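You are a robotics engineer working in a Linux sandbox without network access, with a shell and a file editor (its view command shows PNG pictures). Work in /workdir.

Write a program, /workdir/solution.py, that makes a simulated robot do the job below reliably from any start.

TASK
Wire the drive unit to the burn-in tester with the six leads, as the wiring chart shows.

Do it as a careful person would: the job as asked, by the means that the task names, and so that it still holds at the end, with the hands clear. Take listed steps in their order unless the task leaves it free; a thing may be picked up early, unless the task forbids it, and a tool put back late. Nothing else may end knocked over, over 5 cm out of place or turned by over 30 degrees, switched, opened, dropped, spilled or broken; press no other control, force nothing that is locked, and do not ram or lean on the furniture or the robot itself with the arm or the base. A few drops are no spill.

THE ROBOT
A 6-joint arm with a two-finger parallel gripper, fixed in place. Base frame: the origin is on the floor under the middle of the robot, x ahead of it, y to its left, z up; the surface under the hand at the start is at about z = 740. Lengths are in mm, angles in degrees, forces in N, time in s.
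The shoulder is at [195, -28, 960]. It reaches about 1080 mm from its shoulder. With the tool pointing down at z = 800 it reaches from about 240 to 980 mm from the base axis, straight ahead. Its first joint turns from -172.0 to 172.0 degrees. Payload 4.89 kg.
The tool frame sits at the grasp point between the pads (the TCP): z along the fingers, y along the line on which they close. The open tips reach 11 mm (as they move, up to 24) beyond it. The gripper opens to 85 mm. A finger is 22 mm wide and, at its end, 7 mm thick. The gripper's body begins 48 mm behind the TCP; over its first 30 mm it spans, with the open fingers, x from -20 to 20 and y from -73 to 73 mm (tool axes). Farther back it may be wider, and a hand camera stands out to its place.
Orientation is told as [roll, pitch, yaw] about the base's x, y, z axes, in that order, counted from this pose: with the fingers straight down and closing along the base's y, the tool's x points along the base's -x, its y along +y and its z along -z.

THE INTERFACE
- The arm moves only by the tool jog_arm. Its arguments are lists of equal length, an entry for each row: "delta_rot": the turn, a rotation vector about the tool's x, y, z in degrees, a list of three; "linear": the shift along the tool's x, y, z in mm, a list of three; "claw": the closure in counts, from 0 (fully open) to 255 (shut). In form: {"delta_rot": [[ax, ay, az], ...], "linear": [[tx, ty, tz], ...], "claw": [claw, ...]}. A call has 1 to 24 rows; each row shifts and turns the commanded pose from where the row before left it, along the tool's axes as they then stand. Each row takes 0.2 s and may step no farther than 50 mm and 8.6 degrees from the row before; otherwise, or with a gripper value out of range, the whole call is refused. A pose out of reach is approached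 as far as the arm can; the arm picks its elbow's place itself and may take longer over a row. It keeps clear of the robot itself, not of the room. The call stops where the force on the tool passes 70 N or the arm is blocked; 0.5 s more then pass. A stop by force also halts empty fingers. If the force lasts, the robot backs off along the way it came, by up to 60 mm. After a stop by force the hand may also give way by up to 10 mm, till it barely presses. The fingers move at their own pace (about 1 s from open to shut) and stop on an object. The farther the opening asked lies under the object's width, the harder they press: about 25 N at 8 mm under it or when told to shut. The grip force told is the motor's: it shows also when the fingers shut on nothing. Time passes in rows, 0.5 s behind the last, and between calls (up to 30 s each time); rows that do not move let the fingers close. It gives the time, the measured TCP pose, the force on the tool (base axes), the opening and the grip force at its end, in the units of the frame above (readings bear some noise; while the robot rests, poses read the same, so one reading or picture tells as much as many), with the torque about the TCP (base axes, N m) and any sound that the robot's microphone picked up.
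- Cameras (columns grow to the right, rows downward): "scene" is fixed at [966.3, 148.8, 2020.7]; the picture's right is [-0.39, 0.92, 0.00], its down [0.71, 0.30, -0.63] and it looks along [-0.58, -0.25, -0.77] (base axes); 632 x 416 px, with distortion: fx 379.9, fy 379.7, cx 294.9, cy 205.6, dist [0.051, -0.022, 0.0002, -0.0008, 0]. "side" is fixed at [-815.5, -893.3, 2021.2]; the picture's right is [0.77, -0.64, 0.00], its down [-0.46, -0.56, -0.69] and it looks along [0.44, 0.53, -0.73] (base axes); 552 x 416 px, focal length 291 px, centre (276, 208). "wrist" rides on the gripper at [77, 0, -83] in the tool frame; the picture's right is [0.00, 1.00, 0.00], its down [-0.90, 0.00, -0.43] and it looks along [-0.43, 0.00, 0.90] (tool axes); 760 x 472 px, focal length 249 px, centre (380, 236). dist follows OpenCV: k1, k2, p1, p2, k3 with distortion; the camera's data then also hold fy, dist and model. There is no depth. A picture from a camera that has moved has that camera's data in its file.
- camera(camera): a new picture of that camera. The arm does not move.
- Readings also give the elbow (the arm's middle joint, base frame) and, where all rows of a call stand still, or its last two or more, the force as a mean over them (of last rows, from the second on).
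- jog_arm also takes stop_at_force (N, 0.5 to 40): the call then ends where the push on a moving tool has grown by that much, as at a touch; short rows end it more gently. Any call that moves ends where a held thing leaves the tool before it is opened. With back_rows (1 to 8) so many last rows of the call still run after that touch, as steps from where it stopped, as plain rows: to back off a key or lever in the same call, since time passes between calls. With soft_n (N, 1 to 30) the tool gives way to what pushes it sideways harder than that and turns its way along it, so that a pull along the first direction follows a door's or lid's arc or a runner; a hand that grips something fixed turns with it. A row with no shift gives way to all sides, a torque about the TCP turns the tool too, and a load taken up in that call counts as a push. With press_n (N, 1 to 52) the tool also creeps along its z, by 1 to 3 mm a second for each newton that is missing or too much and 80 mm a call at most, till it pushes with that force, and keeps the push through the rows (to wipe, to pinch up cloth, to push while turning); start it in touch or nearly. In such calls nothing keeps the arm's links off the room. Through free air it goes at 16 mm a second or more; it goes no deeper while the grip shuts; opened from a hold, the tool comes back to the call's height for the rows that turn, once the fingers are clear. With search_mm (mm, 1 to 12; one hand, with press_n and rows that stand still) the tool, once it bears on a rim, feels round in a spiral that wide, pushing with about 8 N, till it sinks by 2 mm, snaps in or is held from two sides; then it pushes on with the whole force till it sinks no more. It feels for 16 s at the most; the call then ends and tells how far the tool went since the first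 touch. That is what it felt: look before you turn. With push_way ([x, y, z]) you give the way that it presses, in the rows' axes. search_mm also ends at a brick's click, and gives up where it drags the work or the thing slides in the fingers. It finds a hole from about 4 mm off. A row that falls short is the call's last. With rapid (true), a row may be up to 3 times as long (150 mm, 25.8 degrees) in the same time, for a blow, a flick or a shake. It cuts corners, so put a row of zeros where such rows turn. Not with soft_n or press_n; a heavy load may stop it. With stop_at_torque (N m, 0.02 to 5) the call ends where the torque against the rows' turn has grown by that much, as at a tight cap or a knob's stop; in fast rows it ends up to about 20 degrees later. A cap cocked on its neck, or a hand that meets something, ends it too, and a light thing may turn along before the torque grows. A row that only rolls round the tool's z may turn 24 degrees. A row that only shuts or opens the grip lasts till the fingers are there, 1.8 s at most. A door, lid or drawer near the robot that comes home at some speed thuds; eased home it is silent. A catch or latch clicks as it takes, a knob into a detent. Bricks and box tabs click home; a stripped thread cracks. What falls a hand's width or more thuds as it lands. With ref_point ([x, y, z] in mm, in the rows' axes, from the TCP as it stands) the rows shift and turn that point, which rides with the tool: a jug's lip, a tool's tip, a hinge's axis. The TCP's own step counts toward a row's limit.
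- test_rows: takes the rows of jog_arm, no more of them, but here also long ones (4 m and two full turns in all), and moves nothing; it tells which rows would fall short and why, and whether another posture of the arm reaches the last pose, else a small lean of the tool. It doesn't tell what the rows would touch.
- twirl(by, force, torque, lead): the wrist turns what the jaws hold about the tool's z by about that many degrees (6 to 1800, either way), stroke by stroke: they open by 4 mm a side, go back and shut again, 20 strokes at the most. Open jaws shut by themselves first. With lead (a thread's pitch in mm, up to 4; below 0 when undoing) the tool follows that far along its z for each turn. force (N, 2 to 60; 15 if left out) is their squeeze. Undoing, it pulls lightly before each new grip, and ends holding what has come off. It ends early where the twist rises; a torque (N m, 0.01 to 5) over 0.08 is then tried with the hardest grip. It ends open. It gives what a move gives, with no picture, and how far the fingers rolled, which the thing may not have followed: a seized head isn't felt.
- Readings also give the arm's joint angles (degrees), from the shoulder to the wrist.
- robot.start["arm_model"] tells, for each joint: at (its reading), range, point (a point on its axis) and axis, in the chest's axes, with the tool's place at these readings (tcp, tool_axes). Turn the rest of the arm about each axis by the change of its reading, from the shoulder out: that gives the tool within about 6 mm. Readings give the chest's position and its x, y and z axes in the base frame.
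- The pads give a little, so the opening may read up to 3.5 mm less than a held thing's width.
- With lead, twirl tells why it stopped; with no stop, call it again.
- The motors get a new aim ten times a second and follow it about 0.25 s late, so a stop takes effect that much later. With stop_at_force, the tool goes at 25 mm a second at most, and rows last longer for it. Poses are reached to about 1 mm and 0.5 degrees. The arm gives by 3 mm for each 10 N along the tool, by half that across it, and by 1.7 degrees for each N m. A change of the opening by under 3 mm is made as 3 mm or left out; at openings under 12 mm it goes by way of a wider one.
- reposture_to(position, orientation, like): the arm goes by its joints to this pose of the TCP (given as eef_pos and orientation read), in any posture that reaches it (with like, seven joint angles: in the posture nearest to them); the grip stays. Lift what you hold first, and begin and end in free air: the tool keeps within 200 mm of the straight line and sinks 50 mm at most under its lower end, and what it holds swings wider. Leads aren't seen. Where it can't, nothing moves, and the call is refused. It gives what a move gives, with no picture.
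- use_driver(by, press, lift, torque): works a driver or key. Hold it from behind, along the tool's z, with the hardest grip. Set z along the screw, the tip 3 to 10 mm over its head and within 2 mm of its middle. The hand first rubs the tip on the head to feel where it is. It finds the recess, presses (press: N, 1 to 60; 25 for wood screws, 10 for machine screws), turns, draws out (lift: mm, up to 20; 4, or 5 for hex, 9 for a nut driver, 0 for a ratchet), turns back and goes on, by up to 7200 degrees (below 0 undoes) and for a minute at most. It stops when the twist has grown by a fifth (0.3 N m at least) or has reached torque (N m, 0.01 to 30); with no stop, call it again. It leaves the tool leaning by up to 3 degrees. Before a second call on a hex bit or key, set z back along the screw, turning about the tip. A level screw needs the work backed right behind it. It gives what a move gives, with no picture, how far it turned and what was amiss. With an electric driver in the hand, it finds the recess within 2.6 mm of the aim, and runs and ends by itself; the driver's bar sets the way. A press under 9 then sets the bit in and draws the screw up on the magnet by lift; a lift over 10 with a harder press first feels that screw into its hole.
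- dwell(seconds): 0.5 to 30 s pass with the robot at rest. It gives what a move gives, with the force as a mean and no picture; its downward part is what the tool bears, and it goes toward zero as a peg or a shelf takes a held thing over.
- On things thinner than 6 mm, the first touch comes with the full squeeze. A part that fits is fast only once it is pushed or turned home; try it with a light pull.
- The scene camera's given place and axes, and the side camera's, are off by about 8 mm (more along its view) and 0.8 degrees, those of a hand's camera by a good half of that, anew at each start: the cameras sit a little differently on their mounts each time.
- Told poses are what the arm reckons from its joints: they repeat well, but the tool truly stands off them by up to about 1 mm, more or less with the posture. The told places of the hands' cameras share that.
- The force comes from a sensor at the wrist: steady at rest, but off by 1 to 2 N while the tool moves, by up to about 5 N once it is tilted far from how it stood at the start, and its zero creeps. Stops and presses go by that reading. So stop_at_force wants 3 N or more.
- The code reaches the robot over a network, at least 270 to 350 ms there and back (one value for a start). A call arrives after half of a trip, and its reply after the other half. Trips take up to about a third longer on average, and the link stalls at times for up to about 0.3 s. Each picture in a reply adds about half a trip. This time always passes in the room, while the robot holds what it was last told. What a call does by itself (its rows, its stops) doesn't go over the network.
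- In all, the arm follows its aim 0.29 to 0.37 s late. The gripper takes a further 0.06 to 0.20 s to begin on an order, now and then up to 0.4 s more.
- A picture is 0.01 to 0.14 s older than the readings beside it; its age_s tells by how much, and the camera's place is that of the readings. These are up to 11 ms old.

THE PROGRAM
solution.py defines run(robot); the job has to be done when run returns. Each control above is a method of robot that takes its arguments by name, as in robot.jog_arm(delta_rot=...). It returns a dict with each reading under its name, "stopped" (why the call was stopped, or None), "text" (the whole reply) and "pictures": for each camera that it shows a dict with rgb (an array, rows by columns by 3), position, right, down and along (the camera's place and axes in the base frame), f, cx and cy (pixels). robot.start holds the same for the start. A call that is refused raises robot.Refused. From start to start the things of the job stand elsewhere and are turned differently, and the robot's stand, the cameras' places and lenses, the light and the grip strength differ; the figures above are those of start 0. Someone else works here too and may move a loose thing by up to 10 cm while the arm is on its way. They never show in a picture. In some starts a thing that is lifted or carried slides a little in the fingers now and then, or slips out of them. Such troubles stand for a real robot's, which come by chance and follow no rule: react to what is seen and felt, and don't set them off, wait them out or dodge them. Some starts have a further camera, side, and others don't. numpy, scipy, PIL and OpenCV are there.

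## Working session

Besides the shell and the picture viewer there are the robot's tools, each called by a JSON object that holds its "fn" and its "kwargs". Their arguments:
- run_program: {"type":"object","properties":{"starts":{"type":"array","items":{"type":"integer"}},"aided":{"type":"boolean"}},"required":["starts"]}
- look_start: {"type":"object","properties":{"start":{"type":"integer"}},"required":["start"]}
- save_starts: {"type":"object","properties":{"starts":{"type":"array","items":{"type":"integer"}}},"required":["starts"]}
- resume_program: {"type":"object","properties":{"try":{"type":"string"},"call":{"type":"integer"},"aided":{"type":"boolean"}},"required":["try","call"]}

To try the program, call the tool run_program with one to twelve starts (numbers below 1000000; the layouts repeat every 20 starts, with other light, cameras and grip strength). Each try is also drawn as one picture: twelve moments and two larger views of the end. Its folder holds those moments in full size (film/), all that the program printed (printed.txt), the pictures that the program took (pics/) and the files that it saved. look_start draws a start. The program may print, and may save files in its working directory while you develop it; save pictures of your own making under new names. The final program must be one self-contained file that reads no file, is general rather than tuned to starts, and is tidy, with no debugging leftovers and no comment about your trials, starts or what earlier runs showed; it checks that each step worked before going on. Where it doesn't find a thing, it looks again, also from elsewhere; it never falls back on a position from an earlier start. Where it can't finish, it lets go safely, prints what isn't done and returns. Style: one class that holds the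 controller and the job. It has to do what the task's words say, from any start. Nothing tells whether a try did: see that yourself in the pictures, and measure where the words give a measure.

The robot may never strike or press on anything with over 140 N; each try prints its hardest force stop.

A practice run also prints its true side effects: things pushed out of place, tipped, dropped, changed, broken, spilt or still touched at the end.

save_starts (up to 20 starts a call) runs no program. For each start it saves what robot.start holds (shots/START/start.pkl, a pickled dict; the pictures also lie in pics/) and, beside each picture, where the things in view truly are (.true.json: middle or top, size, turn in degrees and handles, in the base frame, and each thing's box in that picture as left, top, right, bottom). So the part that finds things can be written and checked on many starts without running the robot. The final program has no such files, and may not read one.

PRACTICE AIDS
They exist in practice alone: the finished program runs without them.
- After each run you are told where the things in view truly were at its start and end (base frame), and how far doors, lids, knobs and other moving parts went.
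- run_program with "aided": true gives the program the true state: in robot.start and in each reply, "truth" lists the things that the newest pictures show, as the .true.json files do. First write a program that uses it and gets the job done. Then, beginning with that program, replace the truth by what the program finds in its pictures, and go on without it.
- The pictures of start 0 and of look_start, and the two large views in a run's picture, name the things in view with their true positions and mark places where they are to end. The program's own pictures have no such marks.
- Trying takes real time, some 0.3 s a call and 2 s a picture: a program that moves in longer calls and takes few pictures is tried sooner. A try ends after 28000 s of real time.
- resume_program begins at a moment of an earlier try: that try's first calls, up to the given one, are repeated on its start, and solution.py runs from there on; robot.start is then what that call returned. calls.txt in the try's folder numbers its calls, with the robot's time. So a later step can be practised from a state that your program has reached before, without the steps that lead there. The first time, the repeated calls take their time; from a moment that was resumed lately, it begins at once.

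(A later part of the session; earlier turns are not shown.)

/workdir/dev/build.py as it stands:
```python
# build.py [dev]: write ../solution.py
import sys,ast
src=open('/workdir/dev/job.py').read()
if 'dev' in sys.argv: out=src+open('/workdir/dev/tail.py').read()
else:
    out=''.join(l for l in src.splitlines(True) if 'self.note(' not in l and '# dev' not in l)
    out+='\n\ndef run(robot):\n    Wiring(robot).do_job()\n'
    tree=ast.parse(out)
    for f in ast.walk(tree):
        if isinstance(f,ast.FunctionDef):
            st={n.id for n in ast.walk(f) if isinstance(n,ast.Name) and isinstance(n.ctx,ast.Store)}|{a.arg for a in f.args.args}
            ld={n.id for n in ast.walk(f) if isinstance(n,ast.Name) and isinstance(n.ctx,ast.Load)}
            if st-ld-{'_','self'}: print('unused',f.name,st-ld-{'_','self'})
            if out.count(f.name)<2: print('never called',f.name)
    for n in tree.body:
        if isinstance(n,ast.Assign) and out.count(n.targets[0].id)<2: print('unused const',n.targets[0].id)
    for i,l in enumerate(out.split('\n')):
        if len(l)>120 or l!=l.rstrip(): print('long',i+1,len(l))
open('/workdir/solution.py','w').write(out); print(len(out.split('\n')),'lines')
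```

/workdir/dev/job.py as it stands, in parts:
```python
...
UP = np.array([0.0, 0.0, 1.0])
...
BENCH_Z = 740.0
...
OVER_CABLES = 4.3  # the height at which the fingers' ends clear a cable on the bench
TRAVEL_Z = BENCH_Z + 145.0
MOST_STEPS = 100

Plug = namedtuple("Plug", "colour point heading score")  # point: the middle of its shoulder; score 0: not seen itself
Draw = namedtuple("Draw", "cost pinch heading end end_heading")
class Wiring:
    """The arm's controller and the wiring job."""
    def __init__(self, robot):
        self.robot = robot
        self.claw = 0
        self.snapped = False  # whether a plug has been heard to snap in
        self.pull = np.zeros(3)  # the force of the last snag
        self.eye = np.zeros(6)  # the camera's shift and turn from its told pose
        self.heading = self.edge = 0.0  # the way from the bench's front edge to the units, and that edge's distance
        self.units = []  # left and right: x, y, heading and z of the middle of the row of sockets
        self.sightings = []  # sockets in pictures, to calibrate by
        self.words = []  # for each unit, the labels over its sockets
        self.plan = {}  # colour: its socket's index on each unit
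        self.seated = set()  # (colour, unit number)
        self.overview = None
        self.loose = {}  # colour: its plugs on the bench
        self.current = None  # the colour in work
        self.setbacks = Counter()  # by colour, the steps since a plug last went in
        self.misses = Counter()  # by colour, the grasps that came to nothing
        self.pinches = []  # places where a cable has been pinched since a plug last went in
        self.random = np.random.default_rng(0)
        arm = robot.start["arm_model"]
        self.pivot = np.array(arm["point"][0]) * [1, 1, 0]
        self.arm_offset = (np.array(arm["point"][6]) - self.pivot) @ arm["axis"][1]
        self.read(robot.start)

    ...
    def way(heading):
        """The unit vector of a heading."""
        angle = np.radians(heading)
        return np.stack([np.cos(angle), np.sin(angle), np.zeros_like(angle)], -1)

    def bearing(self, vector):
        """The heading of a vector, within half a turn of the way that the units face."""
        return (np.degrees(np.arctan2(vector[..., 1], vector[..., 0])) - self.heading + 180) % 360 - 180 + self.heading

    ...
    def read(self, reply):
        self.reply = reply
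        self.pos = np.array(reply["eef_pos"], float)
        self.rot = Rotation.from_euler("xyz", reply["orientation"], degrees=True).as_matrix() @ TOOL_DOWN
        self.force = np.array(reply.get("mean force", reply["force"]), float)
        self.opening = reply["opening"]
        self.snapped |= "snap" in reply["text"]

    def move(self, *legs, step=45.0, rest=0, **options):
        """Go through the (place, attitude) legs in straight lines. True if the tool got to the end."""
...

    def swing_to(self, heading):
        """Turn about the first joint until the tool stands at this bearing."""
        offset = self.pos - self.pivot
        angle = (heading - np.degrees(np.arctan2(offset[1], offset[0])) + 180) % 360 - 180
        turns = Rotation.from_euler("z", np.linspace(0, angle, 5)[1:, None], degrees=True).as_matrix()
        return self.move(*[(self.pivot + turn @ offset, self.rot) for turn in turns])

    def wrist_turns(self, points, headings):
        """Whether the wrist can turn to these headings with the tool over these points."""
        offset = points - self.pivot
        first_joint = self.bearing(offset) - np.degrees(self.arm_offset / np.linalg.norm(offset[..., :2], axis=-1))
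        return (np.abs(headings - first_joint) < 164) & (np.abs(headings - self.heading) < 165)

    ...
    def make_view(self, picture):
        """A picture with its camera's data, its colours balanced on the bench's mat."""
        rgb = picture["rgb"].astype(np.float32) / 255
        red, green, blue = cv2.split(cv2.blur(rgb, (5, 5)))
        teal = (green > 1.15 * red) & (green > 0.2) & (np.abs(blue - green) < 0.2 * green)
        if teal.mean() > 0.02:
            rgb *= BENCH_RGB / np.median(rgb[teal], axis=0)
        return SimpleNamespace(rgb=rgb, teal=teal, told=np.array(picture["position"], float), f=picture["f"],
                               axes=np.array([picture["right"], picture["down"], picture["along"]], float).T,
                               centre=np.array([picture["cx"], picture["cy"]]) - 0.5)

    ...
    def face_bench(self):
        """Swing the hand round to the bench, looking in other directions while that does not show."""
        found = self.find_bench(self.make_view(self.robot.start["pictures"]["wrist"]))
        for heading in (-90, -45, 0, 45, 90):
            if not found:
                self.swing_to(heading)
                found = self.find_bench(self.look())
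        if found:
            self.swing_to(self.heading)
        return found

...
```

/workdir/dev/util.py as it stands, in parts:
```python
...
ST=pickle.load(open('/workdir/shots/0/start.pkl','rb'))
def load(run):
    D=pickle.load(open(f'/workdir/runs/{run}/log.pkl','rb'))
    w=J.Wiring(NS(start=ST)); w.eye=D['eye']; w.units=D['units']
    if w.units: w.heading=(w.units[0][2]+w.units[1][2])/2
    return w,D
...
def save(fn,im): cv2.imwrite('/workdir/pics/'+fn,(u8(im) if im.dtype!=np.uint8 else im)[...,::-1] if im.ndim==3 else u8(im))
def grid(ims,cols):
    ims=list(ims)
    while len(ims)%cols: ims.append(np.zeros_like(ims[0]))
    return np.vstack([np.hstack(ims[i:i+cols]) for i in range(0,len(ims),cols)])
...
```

```bash
cd /workdir/dev; python3 - <<'E'
s=open('job.py').read()
old=s[s.index("    def swing_to("):s.index("    def wrist_turns(")]
new='''    def swing_to(self, heading):
        """Bring the hand in, high over the bench, and turn about the first joint until it stands at this bearing."""
        start = self.bearing(self.pos - self.pivot)
        headings = start + np.linspace(0, (heading - start + 180) % 360 - 180, 5)
        self.move(*[(self.pivot + SWING_RADIUS * way + SWING_Z * UP, self.rot) for way in self.way(headings)])

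'''
s=s.replace(old,new)
s=s.replace("TRAVEL_Z = BENCH_Z + 145.0\n","TRAVEL_Z = BENCH_Z + 145.0\nSWING_Z = BENCH_Z + 340.0\nSWING_RADIUS = 520.0\n")
open('job.py','w').write(s)
E
python3 build.py dev; cat >> ../solution.py <<'E'


_find_bench = Wiring.find_bench
_calls = []
def _blind_first(self, view):
    _calls.append(1)
    ok = False if len(_calls) <= 1 else _find_bench(self, view)
    print("find_bench", len(_calls), ok, self.heading, self.edge, self.pos)
    return ok
Wiring.find_bench = _blind_first
E
grep -n "swing_to" job.py; python3 -c "
from util import *
w=J.Wiring(NS(start=ST)); print(w.pivot)"
```

```text
1166 lines
156:    def swing_to(self, heading):
327:                self.swing_to(heading)
330:            self.swing_to(self.heading)
[60.  0.  0.]
```

{"fn": "run_program", "kwargs": {"starts": [932,946]}}

```text
start 932: the program ran to its end; ended at 8 s after 9 calls; force stops 0; side effects: none; picture: runs/023_start932/film.png
truly, at the start (base frame, mm): red test lead middle [286.0, -366.0, 744.0]; red test plug middle [337.0, -504.0, 746.0], turned -172.0 degrees; black test lead middle [475.0, -150.0, 742.0]; black test plug middle [557.0, -264.0, 746.0], turned -153.0 degrees; black test plug middle [518.0, -283.0, 746.0], turned -153.0 degrees; white test lead middle [106.0, -579.0, 743.0]; white test plug middle [165.0, -705.0, 745.0], turned -163.0 degrees; white test plug middle [122.0, -715.0, 745.0], turned -164.0 degrees; yellow test lead middle [386.0, -237.0, 742.0]; yellow test plug middle [484.0, -336.0, 746.0], turned -144.0 degrees; yellow test plug middle [449.0, -362.0, 746.0], turned -144.0 degrees; blue test lead middle [62.0, -500.0, 743.0]; blue test plug middle [200.0, -517.0, 746.0], turned -113.0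 degrees; blue test plug middle [189.0, -559.0, 746.0], turned -103.0 degrees; green test lead middle [243.0, -364.0, 743.0]; green test plug middle [377.0, -396.0, 746.0], turned -109.0 degrees
truly, at the end (base frame, mm): red test lead middle [286.0, -366.0, 744.0]; red test plug middle [337.0, -504.0, 746.0], turned -172.0 degrees; red test plug middle [275.0, -500.0, 746.0], turned -168.0 degrees; black test lead middle [475.0, -150.0, 742.0]; black test plug middle [557.0, -264.0, 746.0], turned -153.0 degrees; black test plug middle [518.0, -283.0, 746.0], turned -153.0 degrees; white test lead middle [106.0, -579.0, 743.0]; white test plug middle [165.0, -705.0, 745.0], turned -163.0 degrees; white test plug middle [122.0, -715.0, 745.0], turned -164.0 degrees; yellow test lead middle [386.0, -237.0, 742.0]; yellow test plug middle [484.0, -336.0, 746.0], turned -144.0 degrees; yellow test plug middle [449.0, -362.0, 746.0], turned -144.0 degrees; blue test lead middle [62.0, -500.0, 743.0]; blue test plug middle [200.0, -517.0, 746.0], turned -113.0 degrees; blue test plug middle [189.0, -559.0, 746.0], turned -103.0 degrees; green test lead middle [243.0, -364.0, 743.0]
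find_bench 1 False 0.0 0.0 [ -97.9 -770.  1004.9]
find_bench 2 True -45.0 325.2691193458118 [ -85.6 -710.7 1022. ]
Nothing is wired: the bench, the units or the wiring chart could not be made out.
0 seated

start 946: the program ran to its end; ended at 881 s after 402 calls; force stops 0; side effects: none; picture: runs/023_start946/film.png
truly, at the start (base frame, mm): red test lead middle [474.0, -384.0, 742.0]; red test plug middle [546.0, -500.0, 746.0], turned -152.0 degrees; red test plug middle [506.0, -523.0, 746.0], turned -160.0 degrees; black test lead middle [678.0, -194.0, 742.0]; black test plug middle [759.0, -307.0, 746.0], turned -154.0 degrees; black test plug middle [719.0, -327.0, 746.0], turned -154.0 degrees; white test lead middle [256.0, -544.0, 742.0]; white test plug middle [372.0, -621.0, 745.0], turned -133.0 degrees; white test plug middle [341.0, -653.0, 745.0], turned -133.0 degrees; yellow test lead middle [638.0, -300.0, 742.0]; yellow test plug middle [750.0, -384.0, 746.0], turned -136.0 degrees; yellow test plug middle [719.0, -414.0, 746.0], turned -136.0 degrees; blue test lead middle [361.0, -499.0, 742.0]; blue test plug middle [462.0, -595.0, 746.0], turned -142.0 degrees; blue test plug middle [427.0, -622.0, 746.0], turned -143.0 degrees; green test lead middle [564.0, -361.0, 742.0]
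truly, at the end (base frame, mm): red test lead middle [627.0, -467.0, 759.0]; red test plug middle [819.0, -417.0, 780.0], turned -135.0 degrees; red test plug middle [589.0, -647.0, 780.0], turned -135.0 degrees; black test lead middle [619.0, -448.0, 760.0]; black test plug middle [794.0, -442.0, 780.0], turned -135.0 degrees; black test plug middle [614.0, -622.0, 780.0], turned -135.0 degrees; white test lead middle [578.0, -531.0, 771.0]; white test plug middle [768.0, -467.0, 780.0], turned -135.0 degrees; white test plug middle [512.0, -723.0, 780.0], turned -135.0 degrees; yellow test lead middle [552.0, -555.0, 765.0]; yellow test plug middle [743.0, -493.0, 780.0], turned -135.0 degrees; yellow test plug middle [487.0, -749.0, 780.0], turned -135.0 degrees; blue test lead middle [553.0, -506.0, 760.0]; blue test plug middle [718.0, -518.0, 780.0], turned -135.0 degrees; blue test plug middle [564.0, -672.0, 780.0], turned -135.0 degrees; green test lead middle [548.0, -536.0, 758.0]
find_bench 1 False 0.0 0.0 [ 393.4 -259.4 1060.5]
find_bench 2 True -45.0 523.2590180780451 [  59.8 -519.9 1079.5]
All six leads are wired as the chart shows.
12 seated
```

```bash
cd /workdir/runs/023_start932; cat notes.txt; cat calls.txt | cut -c1-400; ls . pics; cd /workdir; python3 - <<'E'
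import pickle,glob,os,numpy as np
for d in sorted(glob.glob('/workdir/shots/*'),key=lambda p:int(os.path.basename(p))):
    st=pickle.load(open(d+'/start.pkl','rb')); 
    if int(os.path.basename(d)) in (0,1,12,912,932,952,14,16,931): print(os.path.basename(d),np.round(st['eef_pos']),st['joint angles'],st['elbow'])
print(st['arm_model'])
E
```

```text
1s p0 c1 STOP None [-145.6 -190.7 -58.0] [0.70 0.40 0.80]
3s p1 c3 STOP None [-513.5 -343.0 -58.0] [0.30 0.20 0.30]
4s p1 c4 STOP None [-421.1 -374.1 2.30] [0.50 -0.10 -0.60]
6s p2 c6 STOP None [-527.1 -480.2 2.20] [0.50 -0.30 -0.30]
8s p3 c8 STOP None [-315.0 -268.1 2.30] [0.50 0.10 -0.30]
1 1.3 s jog_arm
2 1.6 s camera
3 3.0 s jog_arm
4 4.2 s jog_arm
5 4.5 s camera
6 5.8 s jog_arm
7 6.2 s camera
8 7.5 s jog_arm
9 7.8 s camera
.:
calls.txt
film
film.png
log.pkl
notes.txt
pics
printed.txt
solution.py

pics:
000_scene.json
000_scene.png
000_side.json
000_side.png
000_wrist.json
000_wrist.png
002_wrist.json
002_wrist.png
005_wrist.json
005_wrist.png
008_wrist.json
008_wrist.png
010_wrist.json
010_wrist.png
0 [  74. -603. 1072.] [-101.5, 13.7, 0.0, 85.0, 98.6, 90.0, -101.5] [46.9, -100.0, 1373.2]
1 [ 491. -270. 1052.] [-47.3, 1.3, 0.0, 102.2, 103.6, 90.0, -47.3] [72.0, -1.9, 1385.0]
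12 [-125. -766. 1027.] [-113.4, 42.0, 0.0, 49.1, 91.1, 90.0, -113.3] [-45.9, -263.8, 1276.1]
14 [  74. -437. 1083.] [-106.0, -9.8, 0.0, 107.7, 97.9, 90.0, -105.9] [87.0, 67.2, 1378.9]
16 [ -16. -513. 1064.] [-113.4, 2.3, 0.0, 99.2, 101.5, 90.0, -113.4] [59.9, -18.3, 1385.0]
912 [ 210. -496. 1038.] [-88.1, 3.0, 0.0, 102.5, 105.6, 90.0, -88.1] [68.0, -22.0, 1384.2]
931 [ 579.   52. 1109.] [-9.1, 1.8, 0.0, 93.2, 95.2, 90.0, -9.0] [74.1, 4.9, 1385.0]
932 [ -98. -770. 1005.] [-111.4, 41.8, 0.0, 52.5, 94.4, 90.0, -111.4] [-37.1, -266.0, 1276.9]
952 [ 108. -447. 1109.] [-101.2, -8.3, 0.0, 102.6, 94.3, 90.0, -101.2] [79.0, 59.2, 1380.8]
{'at': [-37.93, 10.53, 0.0, 87.71, 98.26, 90.02, -37.94], 'range': [[-170.0, 170.0], [-95.0, 112.0], [0.0, 0.0], [2.0, 164.0], [-66.0, 273.0], [-170.0, 170.0], [-175.0, 175.0]], 'point': [[60.0, 0.0, 0.0], [144.8, 108.9, 0.0], [144.8, 108.9, 0.0], [125.6, -42.2, 417.8], [431.6, -280.7, 361.7], [509.7, -180.5, 361.7], [588.6, -242.0, 261.7]], 'axis': [[0.0, 0.0, 1.0], [0.6147, 0.7888, 0.0], [0.0, 0.0, 0.0], [0.6147, 0.7888, 0.0], [-0.6147, -0.7888, 0.0], [-0.7888, 0.6147, -0.0004], [0.0001, -0.0005, -1.0]], 'slides': [False, False, False, False, False, False, False], 'tcp': [588.6, -242.1, 119.7], 'tool_axes': [[-1.0, -0.0002, -0.0001], [-0.0002, 1.0, -0.0005], [0.0001, -0.0005, -1.0]]}
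```

View /workdir/runs/023_start932/film.png

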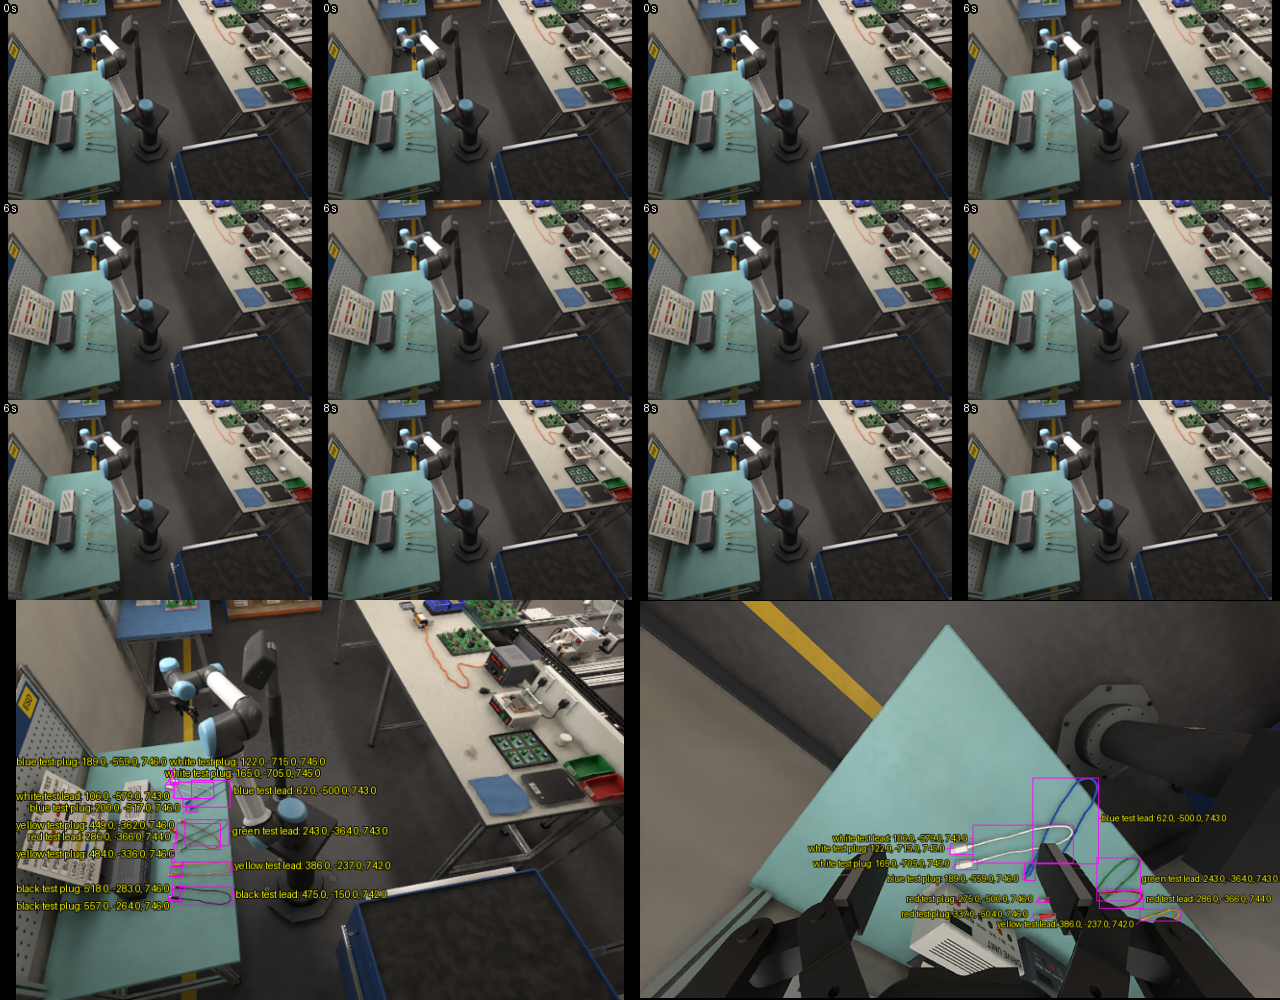

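```bash
cd /workdir/dev; python3 - <<'E'
from util import *
ims=[]
for s in (932,12,952,0,16,14):
    st=pickle.load(open(f'/workdir/shots/{s}/start.pkl','rb'))
    for c in ('scene','side'):
        if c in st['pictures']:
            im=cv2.resize(st['pictures'][c]['rgb'],(600,400)).copy(); cv2.putText(im,f'{s} {c}',(5,20),0,.7,(255,255,0),2); ims.append(im)
    print(s,st['pictures']['scene']['position'])
save('t1.png',grid(ims[:9],3))
E
cat ../runs/*start12/printed.txt | head -30; ls -d ../runs/*start*12
```

```text
932 [ 636.7  422.1 2126.9]
12 [ 216.5 -648.5 1446.2]
952 [-1007.3  -928.8  1892.7]
0 [ 966.3  148.8 2020.7]
16 [ 841.   -79.5 2083.2]
14 [-1547.  -1415.4  2117.7]
Traceback (most recent call last):
  File "solution.py", line 244, in run
    m=(w.units[0]+w.units[1])/2
       ~~~~~~~^^^
IndexError: list index out of range
time_s: 1.3
eef_pos: [-75.5, -720.3, 1025.9]
orientation: [-1.5, -3.5, -4.7]
force: [0.4, -0.1, 0.1]
torque: [0.02, 0.03, -0.01]
opening: 85.3
gripper_force: 0.1
joint angles: [-112.5, 32.4, 0.0, 65.2, 98.0, 86.2, -107.7]
elbow: [-21.2, -213.1, 1319.1]
out of reach, approached as far as the arm can: row 2 (row 2: the arm would meet the robot's body; short by 17.0 mm and 2.0 degrees)
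joints allow a turn about the tool's z of: [280.0, -60.0]
chest position: [0.2, 0.1, 960.1]
chest axes: [[1.0, 0.0001, 0.0], [-0.0001, 1.0, 0.0], [0.0, 0.0, 1.0]]
time_s: 2.5
eef_pos: [-75.6, -720.3, 1026.1]
orientation: [-1.4, -3.5, -4.7]
force: [0.2, -0.3, -0.1]
torque: [0.03, 0.01, -0.01]
opening: 85.3
gripper_force: 0.0
joint angles: [-112.5, 32.5, 0.0, 65.1, 97.8, 86.2, -107.8]
../runs/007_start12
../runs/008_start12
../runs/009_start12
../runs/010_start12
../runs/015_start112
../runs/018_start312
```

View /workdir/pics/t1.png

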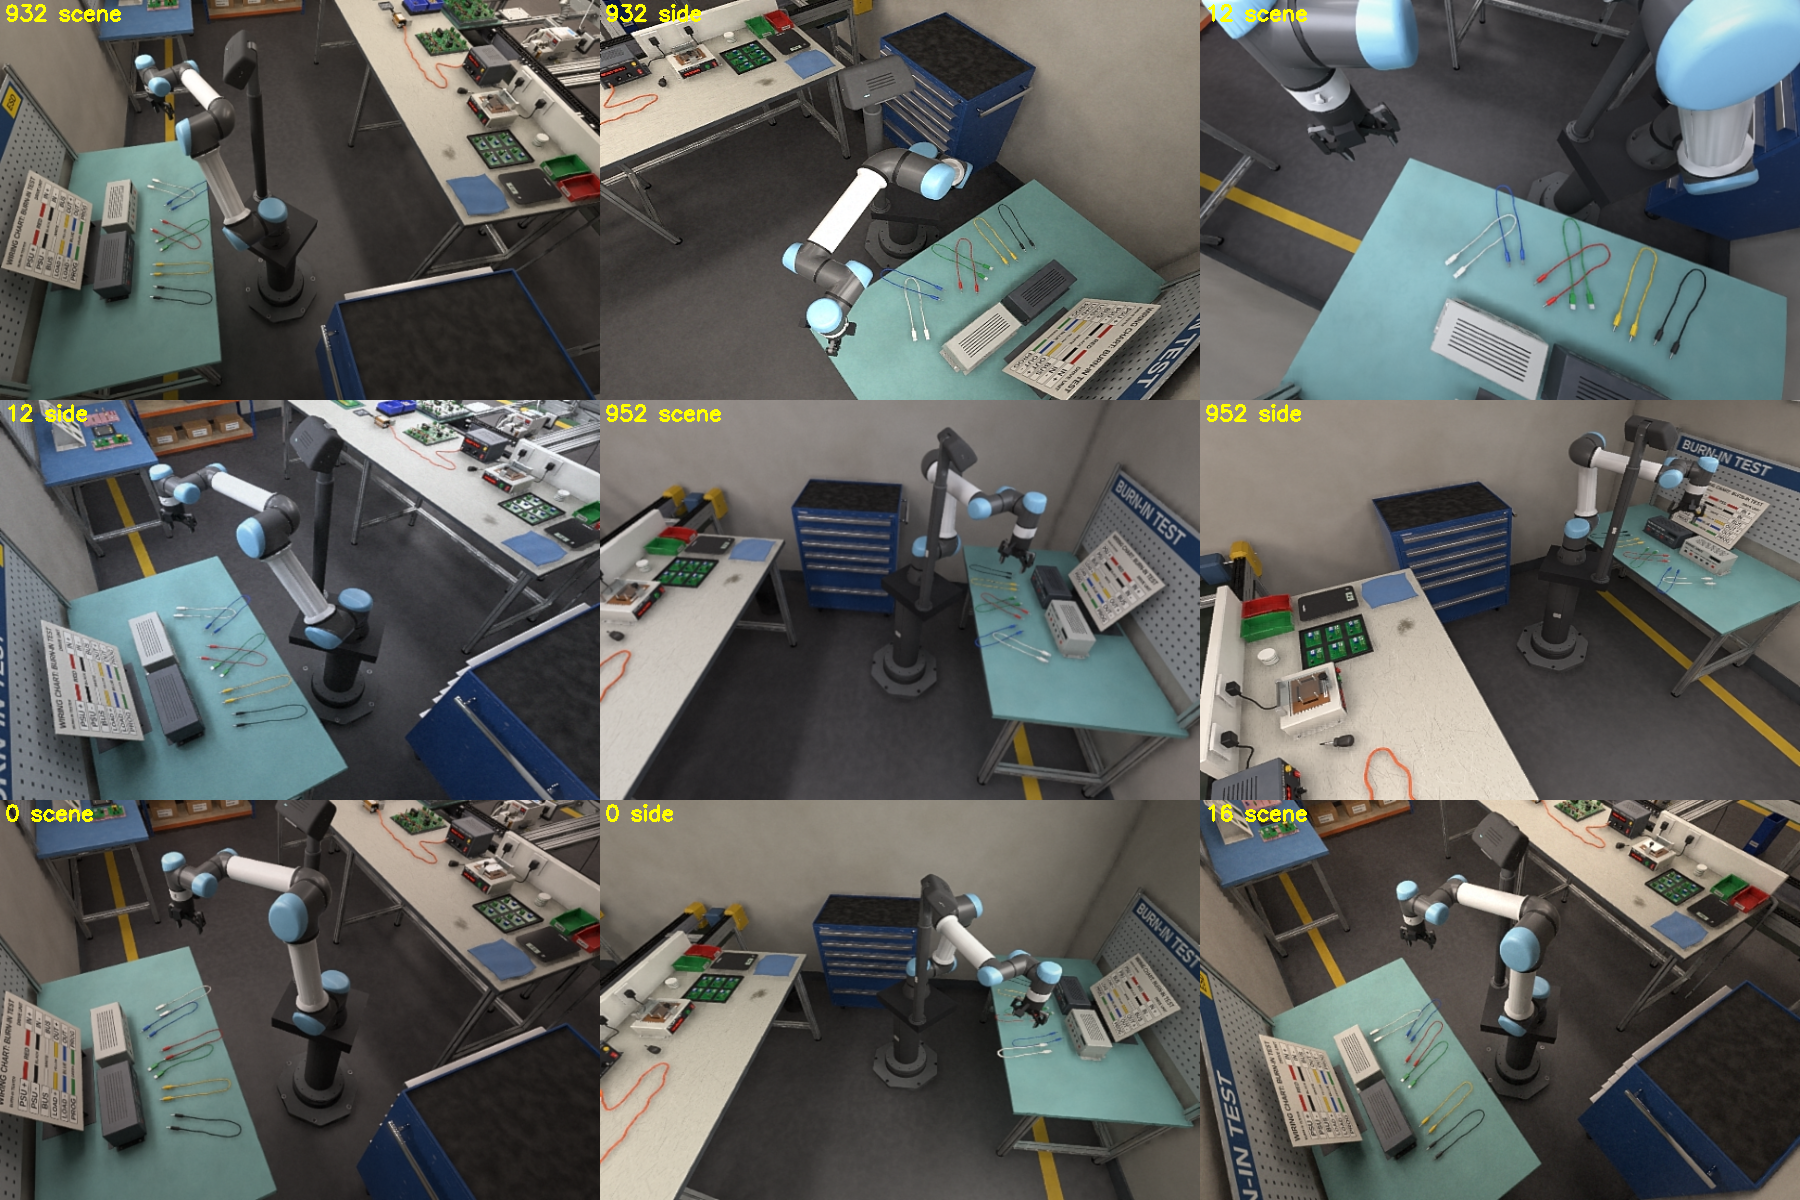

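```bash
cd /workdir/dev; python3 - <<'E'
s=open('job.py').read()
old=s[s.index("    def swing_to("):s.index("    def wrist_turns(")]
new='''    def swing_to(self, heading):
        """Turn about the first joint to this bearing. The hand comes in only once the elbow is away from the mast."""
        offset = self.pos - self.pivot
        start = self.bearing(offset)
        ways = self.way(start + np.linspace(0.25, 1, 4) * ((heading - start + 180) % 360 - 180))
        spiral = np.linspace((np.linalg.norm(offset[:2]), offset[2]), (SWING_RADIUS, SWING_Z), 4)
        self.move(*[(self.pivot + radius * way + z * UP, self.rot) for way, (radius, z) in zip(ways, spiral)])

'''
s=s.replace(old,new)
s=s.replace("for heading in (-90, -45, 0, 45, 90):","for heading in (0, -45, 45, -90, 90):")
open('job.py','w').write(s)
E
python3 build.py dev; cat >> ../solution.py <<'E'


_find_bench = Wiring.find_bench
_calls = []
def _blind_first(self, view):
    _calls.append(1)
    ok = False if len(_calls) <= 1 else _find_bench(self, view)
    print("find_bench", len(_calls), ok, self.heading, self.edge, self.pos)
    return ok
Wiring.find_bench = _blind_first
E
```

```text
1168 lines
```

{"fn": "run_program", "kwargs": {"starts": [932,909]}}

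```text
start 932: the program ran to its end; ended at 1376 s after 636 calls; force stops 0; side effects: none; picture: runs/024_start932/film.png
truly, at the start (base frame, mm): red test lead middle [286.0, -366.0, 744.0]; red test plug middle [337.0, -504.0, 746.0], turned -172.0 degrees; black test lead middle [475.0, -150.0, 742.0]; black test plug middle [557.0, -264.0, 746.0], turned -153.0 degrees; black test plug middle [518.0, -283.0, 746.0], turned -153.0 degrees; white test lead middle [106.0, -579.0, 743.0]; white test plug middle [165.0, -705.0, 745.0], turned -163.0 degrees; white test plug middle [122.0, -715.0, 745.0], turned -164.0 degrees; yellow test lead middle [386.0, -237.0, 742.0]; yellow test plug middle [484.0, -336.0, 746.0], turned -144.0 degrees; yellow test plug middle [449.0, -362.0, 746.0], turned -144.0 degrees; blue test lead middle [62.0, -500.0, 743.0]; blue test plug middle [200.0, -517.0, 746.0], turned -113.0 degrees; blue test plug middle [189.0, -559.0, 746.0], turned -103.0 degrees; green test lead middle [243.0, -364.0, 743.0]; green test plug middle [377.0, -396.0, 746.0], turned -109.0 degrees
truly, at the end (base frame, mm): red test lead middle [381.0, -427.0, 760.0]; red test plug middle [571.0, -381.0, 780.0], turned -135.0 degrees; red test plug middle [341.0, -611.0, 780.0], turned -135.0 degrees; black test lead middle [373.0, -412.0, 760.0]; black test plug middle [546.0, -407.0, 780.0], turned -135.0 degrees; black test plug middle [367.0, -586.0, 780.0], turned -135.0 degrees; white test lead middle [327.0, -501.0, 771.0]; white test plug middle [264.0, -687.0, 780.0], turned 45.0 degrees; white test plug middle [520.0, -432.0, 780.0], turned 46.0 degrees; yellow test lead middle [308.0, -521.0, 768.0]; yellow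 test plug middle [496.0, -458.0, 780.0], turned -135.0 degrees; yellow test plug middle [240.0, -713.0, 780.0], turned -135.0 degrees; blue test lead middle [307.0, -469.0, 758.0]; blue test plug middle [470.0, -483.0, 780.0], turned -135.0 degrees; blue test plug middle [316.0, -637.0, 780.0], turned -135.0 degrees; green test lead middle [263.0, -532.0, 756.0]
find_bench 1 False 0.0 0.0 [ -97.9 -770.  1004.9]
find_bench 2 True -45.0 325.2691193458119 [5.795e+02 3.000e-01 1.080e+03]
All six leads are wired as the chart shows.
12 seated

start 909: the program ran to its end; ended at 4636 s after 2229 calls; force stops 0; side effects: none; picture: runs/024_start909/film.png
truly, at the start (base frame, mm): red test lead middle [315.0, -382.0, 742.0]; red test plug middle [421.0, -473.0, 746.0], turned -140.0 degrees; red test plug middle [387.0, -502.0, 746.0], turned -140.0 degrees; black test lead middle [580.0, -266.0, 742.0]; black test plug middle [692.0, -349.0, 746.0], turned -135.0 degrees; black test plug middle [661.0, -380.0, 746.0], turned -135.0 degrees; white test lead middle [157.0, -528.0, 744.0]; white test plug middle [226.0, -656.0, 745.0], turned -157.0 degrees; white test plug middle [174.0, -659.0, 745.0], turned -156.0 degrees; yellow test lead middle [445.0, -339.0, 744.0]; yellow test plug middle [561.0, -413.0, 746.0], turned -133.0 degrees; yellow test plug middle [530.0, -452.0, 746.0], turned -139.0 degrees; blue test lead middle [178.0, -513.0, 744.0]; blue test plug middle [311.0, -569.0, 746.0], turned -117.0 degrees; blue test plug middle [284.0, -594.0, 746.0], turned -119.0 degrees; green test lead middle [474.0, -384.0, 744.0]
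truly, at the end (base frame, mm): red test lead middle [490.0, -458.0, 759.0]; red test plug middle [678.0, -417.0, 780.0], turned -135.0 degrees; red test plug middle [447.0, -647.0, 780.0], turned -135.0 degrees; black test lead middle [479.0, -446.0, 761.0]; black test plug middle [652.0, -442.0, 780.0], turned -135.0 degrees; black test plug middle [473.0, -622.0, 780.0], turned -135.0 degrees; white test lead middle [312.0, -562.0, 763.0]; white test plug middle [410.0, -432.0, 759.0], turned -75.0 degrees; white test plug middle [155.0, -629.0, 747.0], turned -43.0 degrees; yellow test lead middle [413.0, -558.0, 763.0]; yellow test plug middle [601.0, -493.0, 780.0], turned -134.0 degrees; yellow test plug middle [346.0, -749.0, 780.0], turned -136.0 degrees; blue test lead middle [429.0, -527.0, 774.0]; blue test plug middle [576.0, -519.0, 780.0], turned -134.0 degrees; blue test plug middle [422.0, -672.0, 780.0], turned -135.0 degrees; green test lead middle [413.0, -542.0, 759.0]
find_bench 1 False 0.0 0.0 [   3.8 -485.2 1118.4]
find_bench 2 True -45.0 427.79960261786124 [ 580.     1.4 1080. ]
Not done: the white lead is not home in the left unit.
Not done: the white lead is not home in the right unit.
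10 seated
```

```bash
cd /workdir/dev; cat brief.py trouble.py seq.py show.py ends.py | head -90; grep -n "white" ../runs/024_start932/notes.txt | cut -c1-220 | head -60
```

```text
import sys,re
for r in sys.argv[1:]:
    print('==',r)
    line=''
    for l in open(f'/workdir/runs/{r}/notes.txt').read().split('\n')[1:]:
        t=l.split()
        if len(t)<4: continue
        k=t[3]; rest=' '.join(t[4:]); n=re.findall(r'-?\d+\.?\d*|True|False',rest)
        if k=='plug':
            print(line); m=re.match(r'\[(\w+) \[.*?\] (\S+) (\S+)\] (\d) (.*)',rest)
            near=re.findall(r'\] (\S+) (\S+)\]',m[5])
            line=f"{t[0]} {t[1]} {t[2]} {m[1]}{m[4]} h{float(m[2])+45:.0f} s{m[3]}/{'/'.join(x[1].rstrip(']') for x in near)}"
        elif k=='order': pass
        elif k=='lay': line+=' LAY'
        elif k=='home': line+=f' HOME{t[4]}{t[5]}:{t[6]}'
        elif k=='search': line+=f' SEARCH{t[4]}'+('+' if t[5]=='True' else '-')
        elif k=='seat':
            if float(t[7])>9 and float(t[6])>=2.25: line+=f' [{t[4]}{t[5]} gap {t[6]}]'
        elif k=='blocked':
            if line and line.split()[1]==t[1]: line+=(f' bl{float(n[0]):.0f}/{float(n[1]):.0f}' if float(n[0])+float(n[1]) else '')+('' if n[2]=='True' else ' NOFIT')
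        elif k=='rock': line+=f' rock{float(n[0]):.1f}'+('+' if n[1]=='True' else '-')
        elif k=='pre': line+=f' pre({n[0]},{float(n[1]):.0f},{float(n[2]):.1f})' if float(n[0])<.6 or abs(float(n[1])-3)>2.5 or abs(float(n[2]))>2.5 else ''
        elif k=='down': line+=f' dn{float(n[2]):.1f}' if abs(float(n[2]))>.8 else ''
        elif k=='grip': line+=f' g{n[0]}'+('H' if float(n[4]) else '')
        elif k=='stage': line+=f' st{n[0]}'+('N' if n[4]=='True' else '')+(f'F{max(abs(float(x)) for x in n[1:4]):.0f}' if max(abs(float(x)) for x in n[1:4])>3 else '')
        elif k=='front': pass
        elif k=='carry': line+=(' N' if n[0]=='True' else '')+(' U' if n[1]=='True' else '')
        elif k=='snag': line+=' SNAG'+('(left)' if 'left' in rest else '')+'['+' '.join(f'{float(x):.0f}' for x in n[-6:])+']'
        elif k=='push': line+=f' push{float(n[0]):.1f}'+('+' if n[1]=='True' else '-')
        elif k=='draw': line+=' DRAW '+(rest.split('] ',2)[2].split()[0].strip('[') )
        elif k=='drawn': line+=' drawn'+('' if sum(abs(float(x)) for x in n[:3])<8 else ' SHORT')+f' {n[3]}'
        else: line+=f' {k.upper()} {rest[:70]}'
    print(line)
# trouble.py run...: only the steps that were not smooth
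import sys,subprocess,re
out=subprocess.run(['python3','brief.py']+sys.argv[1:],capture_output=True,text=True)
smooth=[]
for l in out.stdout.split('\n'):
    if re.search(r'g[\d.]+H?( N)?( U)? st[\d.]+N? push[\d.]+\+$',l): smooth.append(l.split()[3]); continue
    if not l: continue
    if smooth: print('   ok:',' '.join(smooth)); smooth=[]
    print(re.sub(r'STOP stopped in row \d+: ','STOP ',l)[:190])
if smooth: print('   ok:',' '.join(smooth))
print(out.stderr[-500:])
# seq.py run lo hi : ortho views of the overview pictures
from util import *
r=sys.argv[1]; w,D=load(r)
ims=[]
lo=int(sys.argv[2]) if len(sys.argv)>2 else 0
hi=int(sys.argv[3]) if len(sys.argv)>3 else 9999
for i,L in enumerate(D['log']):
    if i>7 and lo<=i<=hi and L['pic']['position'][2]>1070:
        v=w.make_view(L['pic'])
        R,O=np.meshgrid(np.arange(-390,390,1.6),np.arange(-10,330,1.6))
        im=u8(w.sample(v,v.rgb,w.panel_point(w.middle,R,-34,O)),1.1).copy()
        cv2.putText(im,f"p{i} {L['t']:.0f}s",(5,200),0,.5,(0,0,0),1); ims.append(im)
save('seq.png',grid(ims[:32],4))
# show.py run cols scale idx...: upright wrist pictures (lower clear part)
from util import *
r=sys.argv[1]; w,D=load(r); cols=int(sys.argv[2]); sc=float(sys.argv[3])
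ims=[]
for i in map(int,sys.argv[4:]):
    v=w.make_view(D['log'][i]['pic'])
    hw=int(min(380,930/cols/sc))
    im=u8(v.rgb[40:340,380-hw:380+hw][::-1,::-1],1.1)
    im=cv2.resize(im,None,fx=sc,fy=sc,interpolation=cv2.INTER_CUBIC)
    cv2.putText(im,f"p{i}",(3,14),0,.5,(255,255,0),1); ims.append(im)
save('t1.png',grid(ims,cols))
# ends.py run... : last inspection view of each unit, rectified
from util import *
ims=[]
for r in sys.argv[1:]:
    w,D=load(r)
    for k in (0,1):
        c=w.panel_point(w.units[k],0,0,5)
        L=[L for L in D['log'] if abs(L['pic']['position'][2]-975)<6 and np.linalg.norm(np.array(L['pic']['position'])[:2]-c[:2])<80][-1]
        v=w.make_view(L['pic'])
        R,O=np.meshgrid(np.arange(-112,112,.5),np.arange(-8,62,.5))
        im=u8(w.sample(v,v.rgb,w.panel_point(w.units[k],R,0,O)),1.1).copy()
        im[int((28+8)/.5),::4]=(255,0,255)
        if k==0: cv2.putText(im,r,(3,135),0,.45,(0,0,0),1)
        ims.append(im)
save('t2.png',grid(ims,4))
1:31s p8 c18 [-0.65 -2.50 0.11 0.18 -0.11 0.06] {'red': (0, 1), 'yellow': (3, 5), 'green': (5, 3), 'blue': (4, 2), 'black': (1, 0), 'white': (2, 4)}
2:34s p9 c20 order [green red blue white yellow black]
23:131s p21 c68 order [red white blue yellow black]
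47:240s p33 c119 order [blue white yellow black]
70:333s p43 c160 seat white 0 -5.0 0.00 0.00
76:336s p44 c162 seat white 1 -5.0 0.30 0.00
96:402s p51 c195 seat white 0 -5.0 0.01 0.00
102:406s p52 c197 seat white 1 -5.0 0.30 0.00
109:429s p53 c208 seat white 1 -5.0 0.12 0.00
115:432s p54 c210 seat white 0 -5.0 0.00 0.00
116:434s p55 c212 order [yellow black white]
133:499s p61 c236 seat white 0 -5.0 0.01 0.00
139:503s p62 c238 seat white 1 -5.0 0.15 0.00
152:542s p67 c257 seat white 0 -5.0 0.00 0.00
158:546s p68 c259 seat white 1 -5.0 0.27 0.00
170:586s p73 c278 seat white 0 -5.0 0.03 0.00
176:589s p74 c280 seat white 1 -5.0 0.49 0.00
189:628s p79 c299 seat white 0 -5.0 0.00 0.00
195:631s p80 c301 seat white 1 -5.0 0.13 0.00
207:672s p85 c320 seat white 0 -5.0 0.02 0.00
213:676s p86 c322 seat white 1 -5.0 0.20 0.00
225:718s p91 c341 seat white 0 -5.0 0.00 0.00
231:722s p92 c343 seat white 1 -5.0 0.39 0.00
241:778s p99 c369 order [black white]
262:882s p111 c417 order [white]
265:886s p112 c419 plug [white [157.9 -673.8 745.5] -112.0 0.85] 0 [[white [159.2 -671.4 745.5] -111.0 0.91]]
270:897s p114 c425 lay down white [98.6 -623.6 765.5] 1.84 0.00
276:924s p115 c435 seat white 0 -5.0 0.03 0.00
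282:927s p116 c437 seat white 1 -5.0 0.43 0.00
285:933s p118 c441 plug [white [134.2 -656.0 745.5] -93.0 0.86] 0 [[white [136.0 -653.8 745.5] -91.0 0.91]]
290:943s p120 c447 lay down white [81.7 -691.5 765.5] 1.68 0.00
296:971s p121 c457 seat white 0 -5.0 0.05 0.00
302:974s p122 c459 seat white 1 -5.0 0.08 0.00
305:981s p124 c463 plug [white [96.9 -710.7 745.5] -88.0 0.84] 0 [[white [98.7 -707.2 745.5] -86.0 0.91]]
306:985s p125 c465 draw [white [98.7 -707.2 745.5] -86.0 0.91] [4.66 [140.0 -574.8 745.5] -119.0 [140.0 -434.8 745.5] -91.7]
315:1023s p127 c479 seat white 0 -5.0 0.01 0.00
321:1026s p128 c481 seat white 1 -5.0 0.38 0.00
324:1034s p130 c485 plug [white [131.6 -576.2 745.5] -69.0 0.83] 0 [[white [134.1 -573.6 745.5] -71.0 0.87]]
344:1120s p135 c515 seat white 0 10.2 12.1 3.96
345:1127s p135 c518 home white 0 9.4 -0.33 False 0.00
351:1139s p136 c525 seat white 0 10.2 11.9 3.75
357:1143s p137 c527 seat white 1 -5.0 0.68 0.00
360:1150s p139 c531 plug [white [161.2 -587.4 745.5] -150.0 0.84] 1 [[white [162.5 -586.0 745.5] -150.0 0.91]]
361:1153s p140 c533 draw [white [162.5 -586.0 745.5] -150.0 0.91] [1.69 [204.4 -562.6 745.5] 34.5 [212.2 -533.6 745.5] 68.8]
370:1185s p142 c546 seat white 0 9.8 9.5 3.89
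376:1188s p143 c548 seat white 1 -5.0 0.31 0.00
379:1194s p145 c552 plug [white [189.4 -577.0 745.5] -124.0 0.84] 1 [[white [190.3 -575.8 745.5] -123.0 0.91]]
388:1244s p151 c576 plug [white [469.2 -430.7 745.5] -11.0 0.82] 0 [[white [466.3 -430.7 745.5] -11.0 0.68]]
390:1246s p152 c578 draw [white [466.3 -430.7 745.5] -11.0 0.68] [17.0 [222.0 -513.2 745.5] -97.5 [122.0 -686.4 745.5] -118.5]
400:1286s p154 c592 seat white 0 -5.0 0.01 0.00
407:1308s p155 c603 seat white 0 -5.0 0.00 0.00
413:1311s p156 c605 seat white 1 0.50 15.7 6.9
414:1316s p158 c609 plug [white [368.1 -407.9 745.5] 33.0 0.87] 0 [[white [367.4 -408.5 745.5] 32.0 0.89]]
430:1369s p163 c633 seat white 0 1.00 15.6 7.2
436:1372s p164 c635 seat white 1 0.75 15.2 6.7
```

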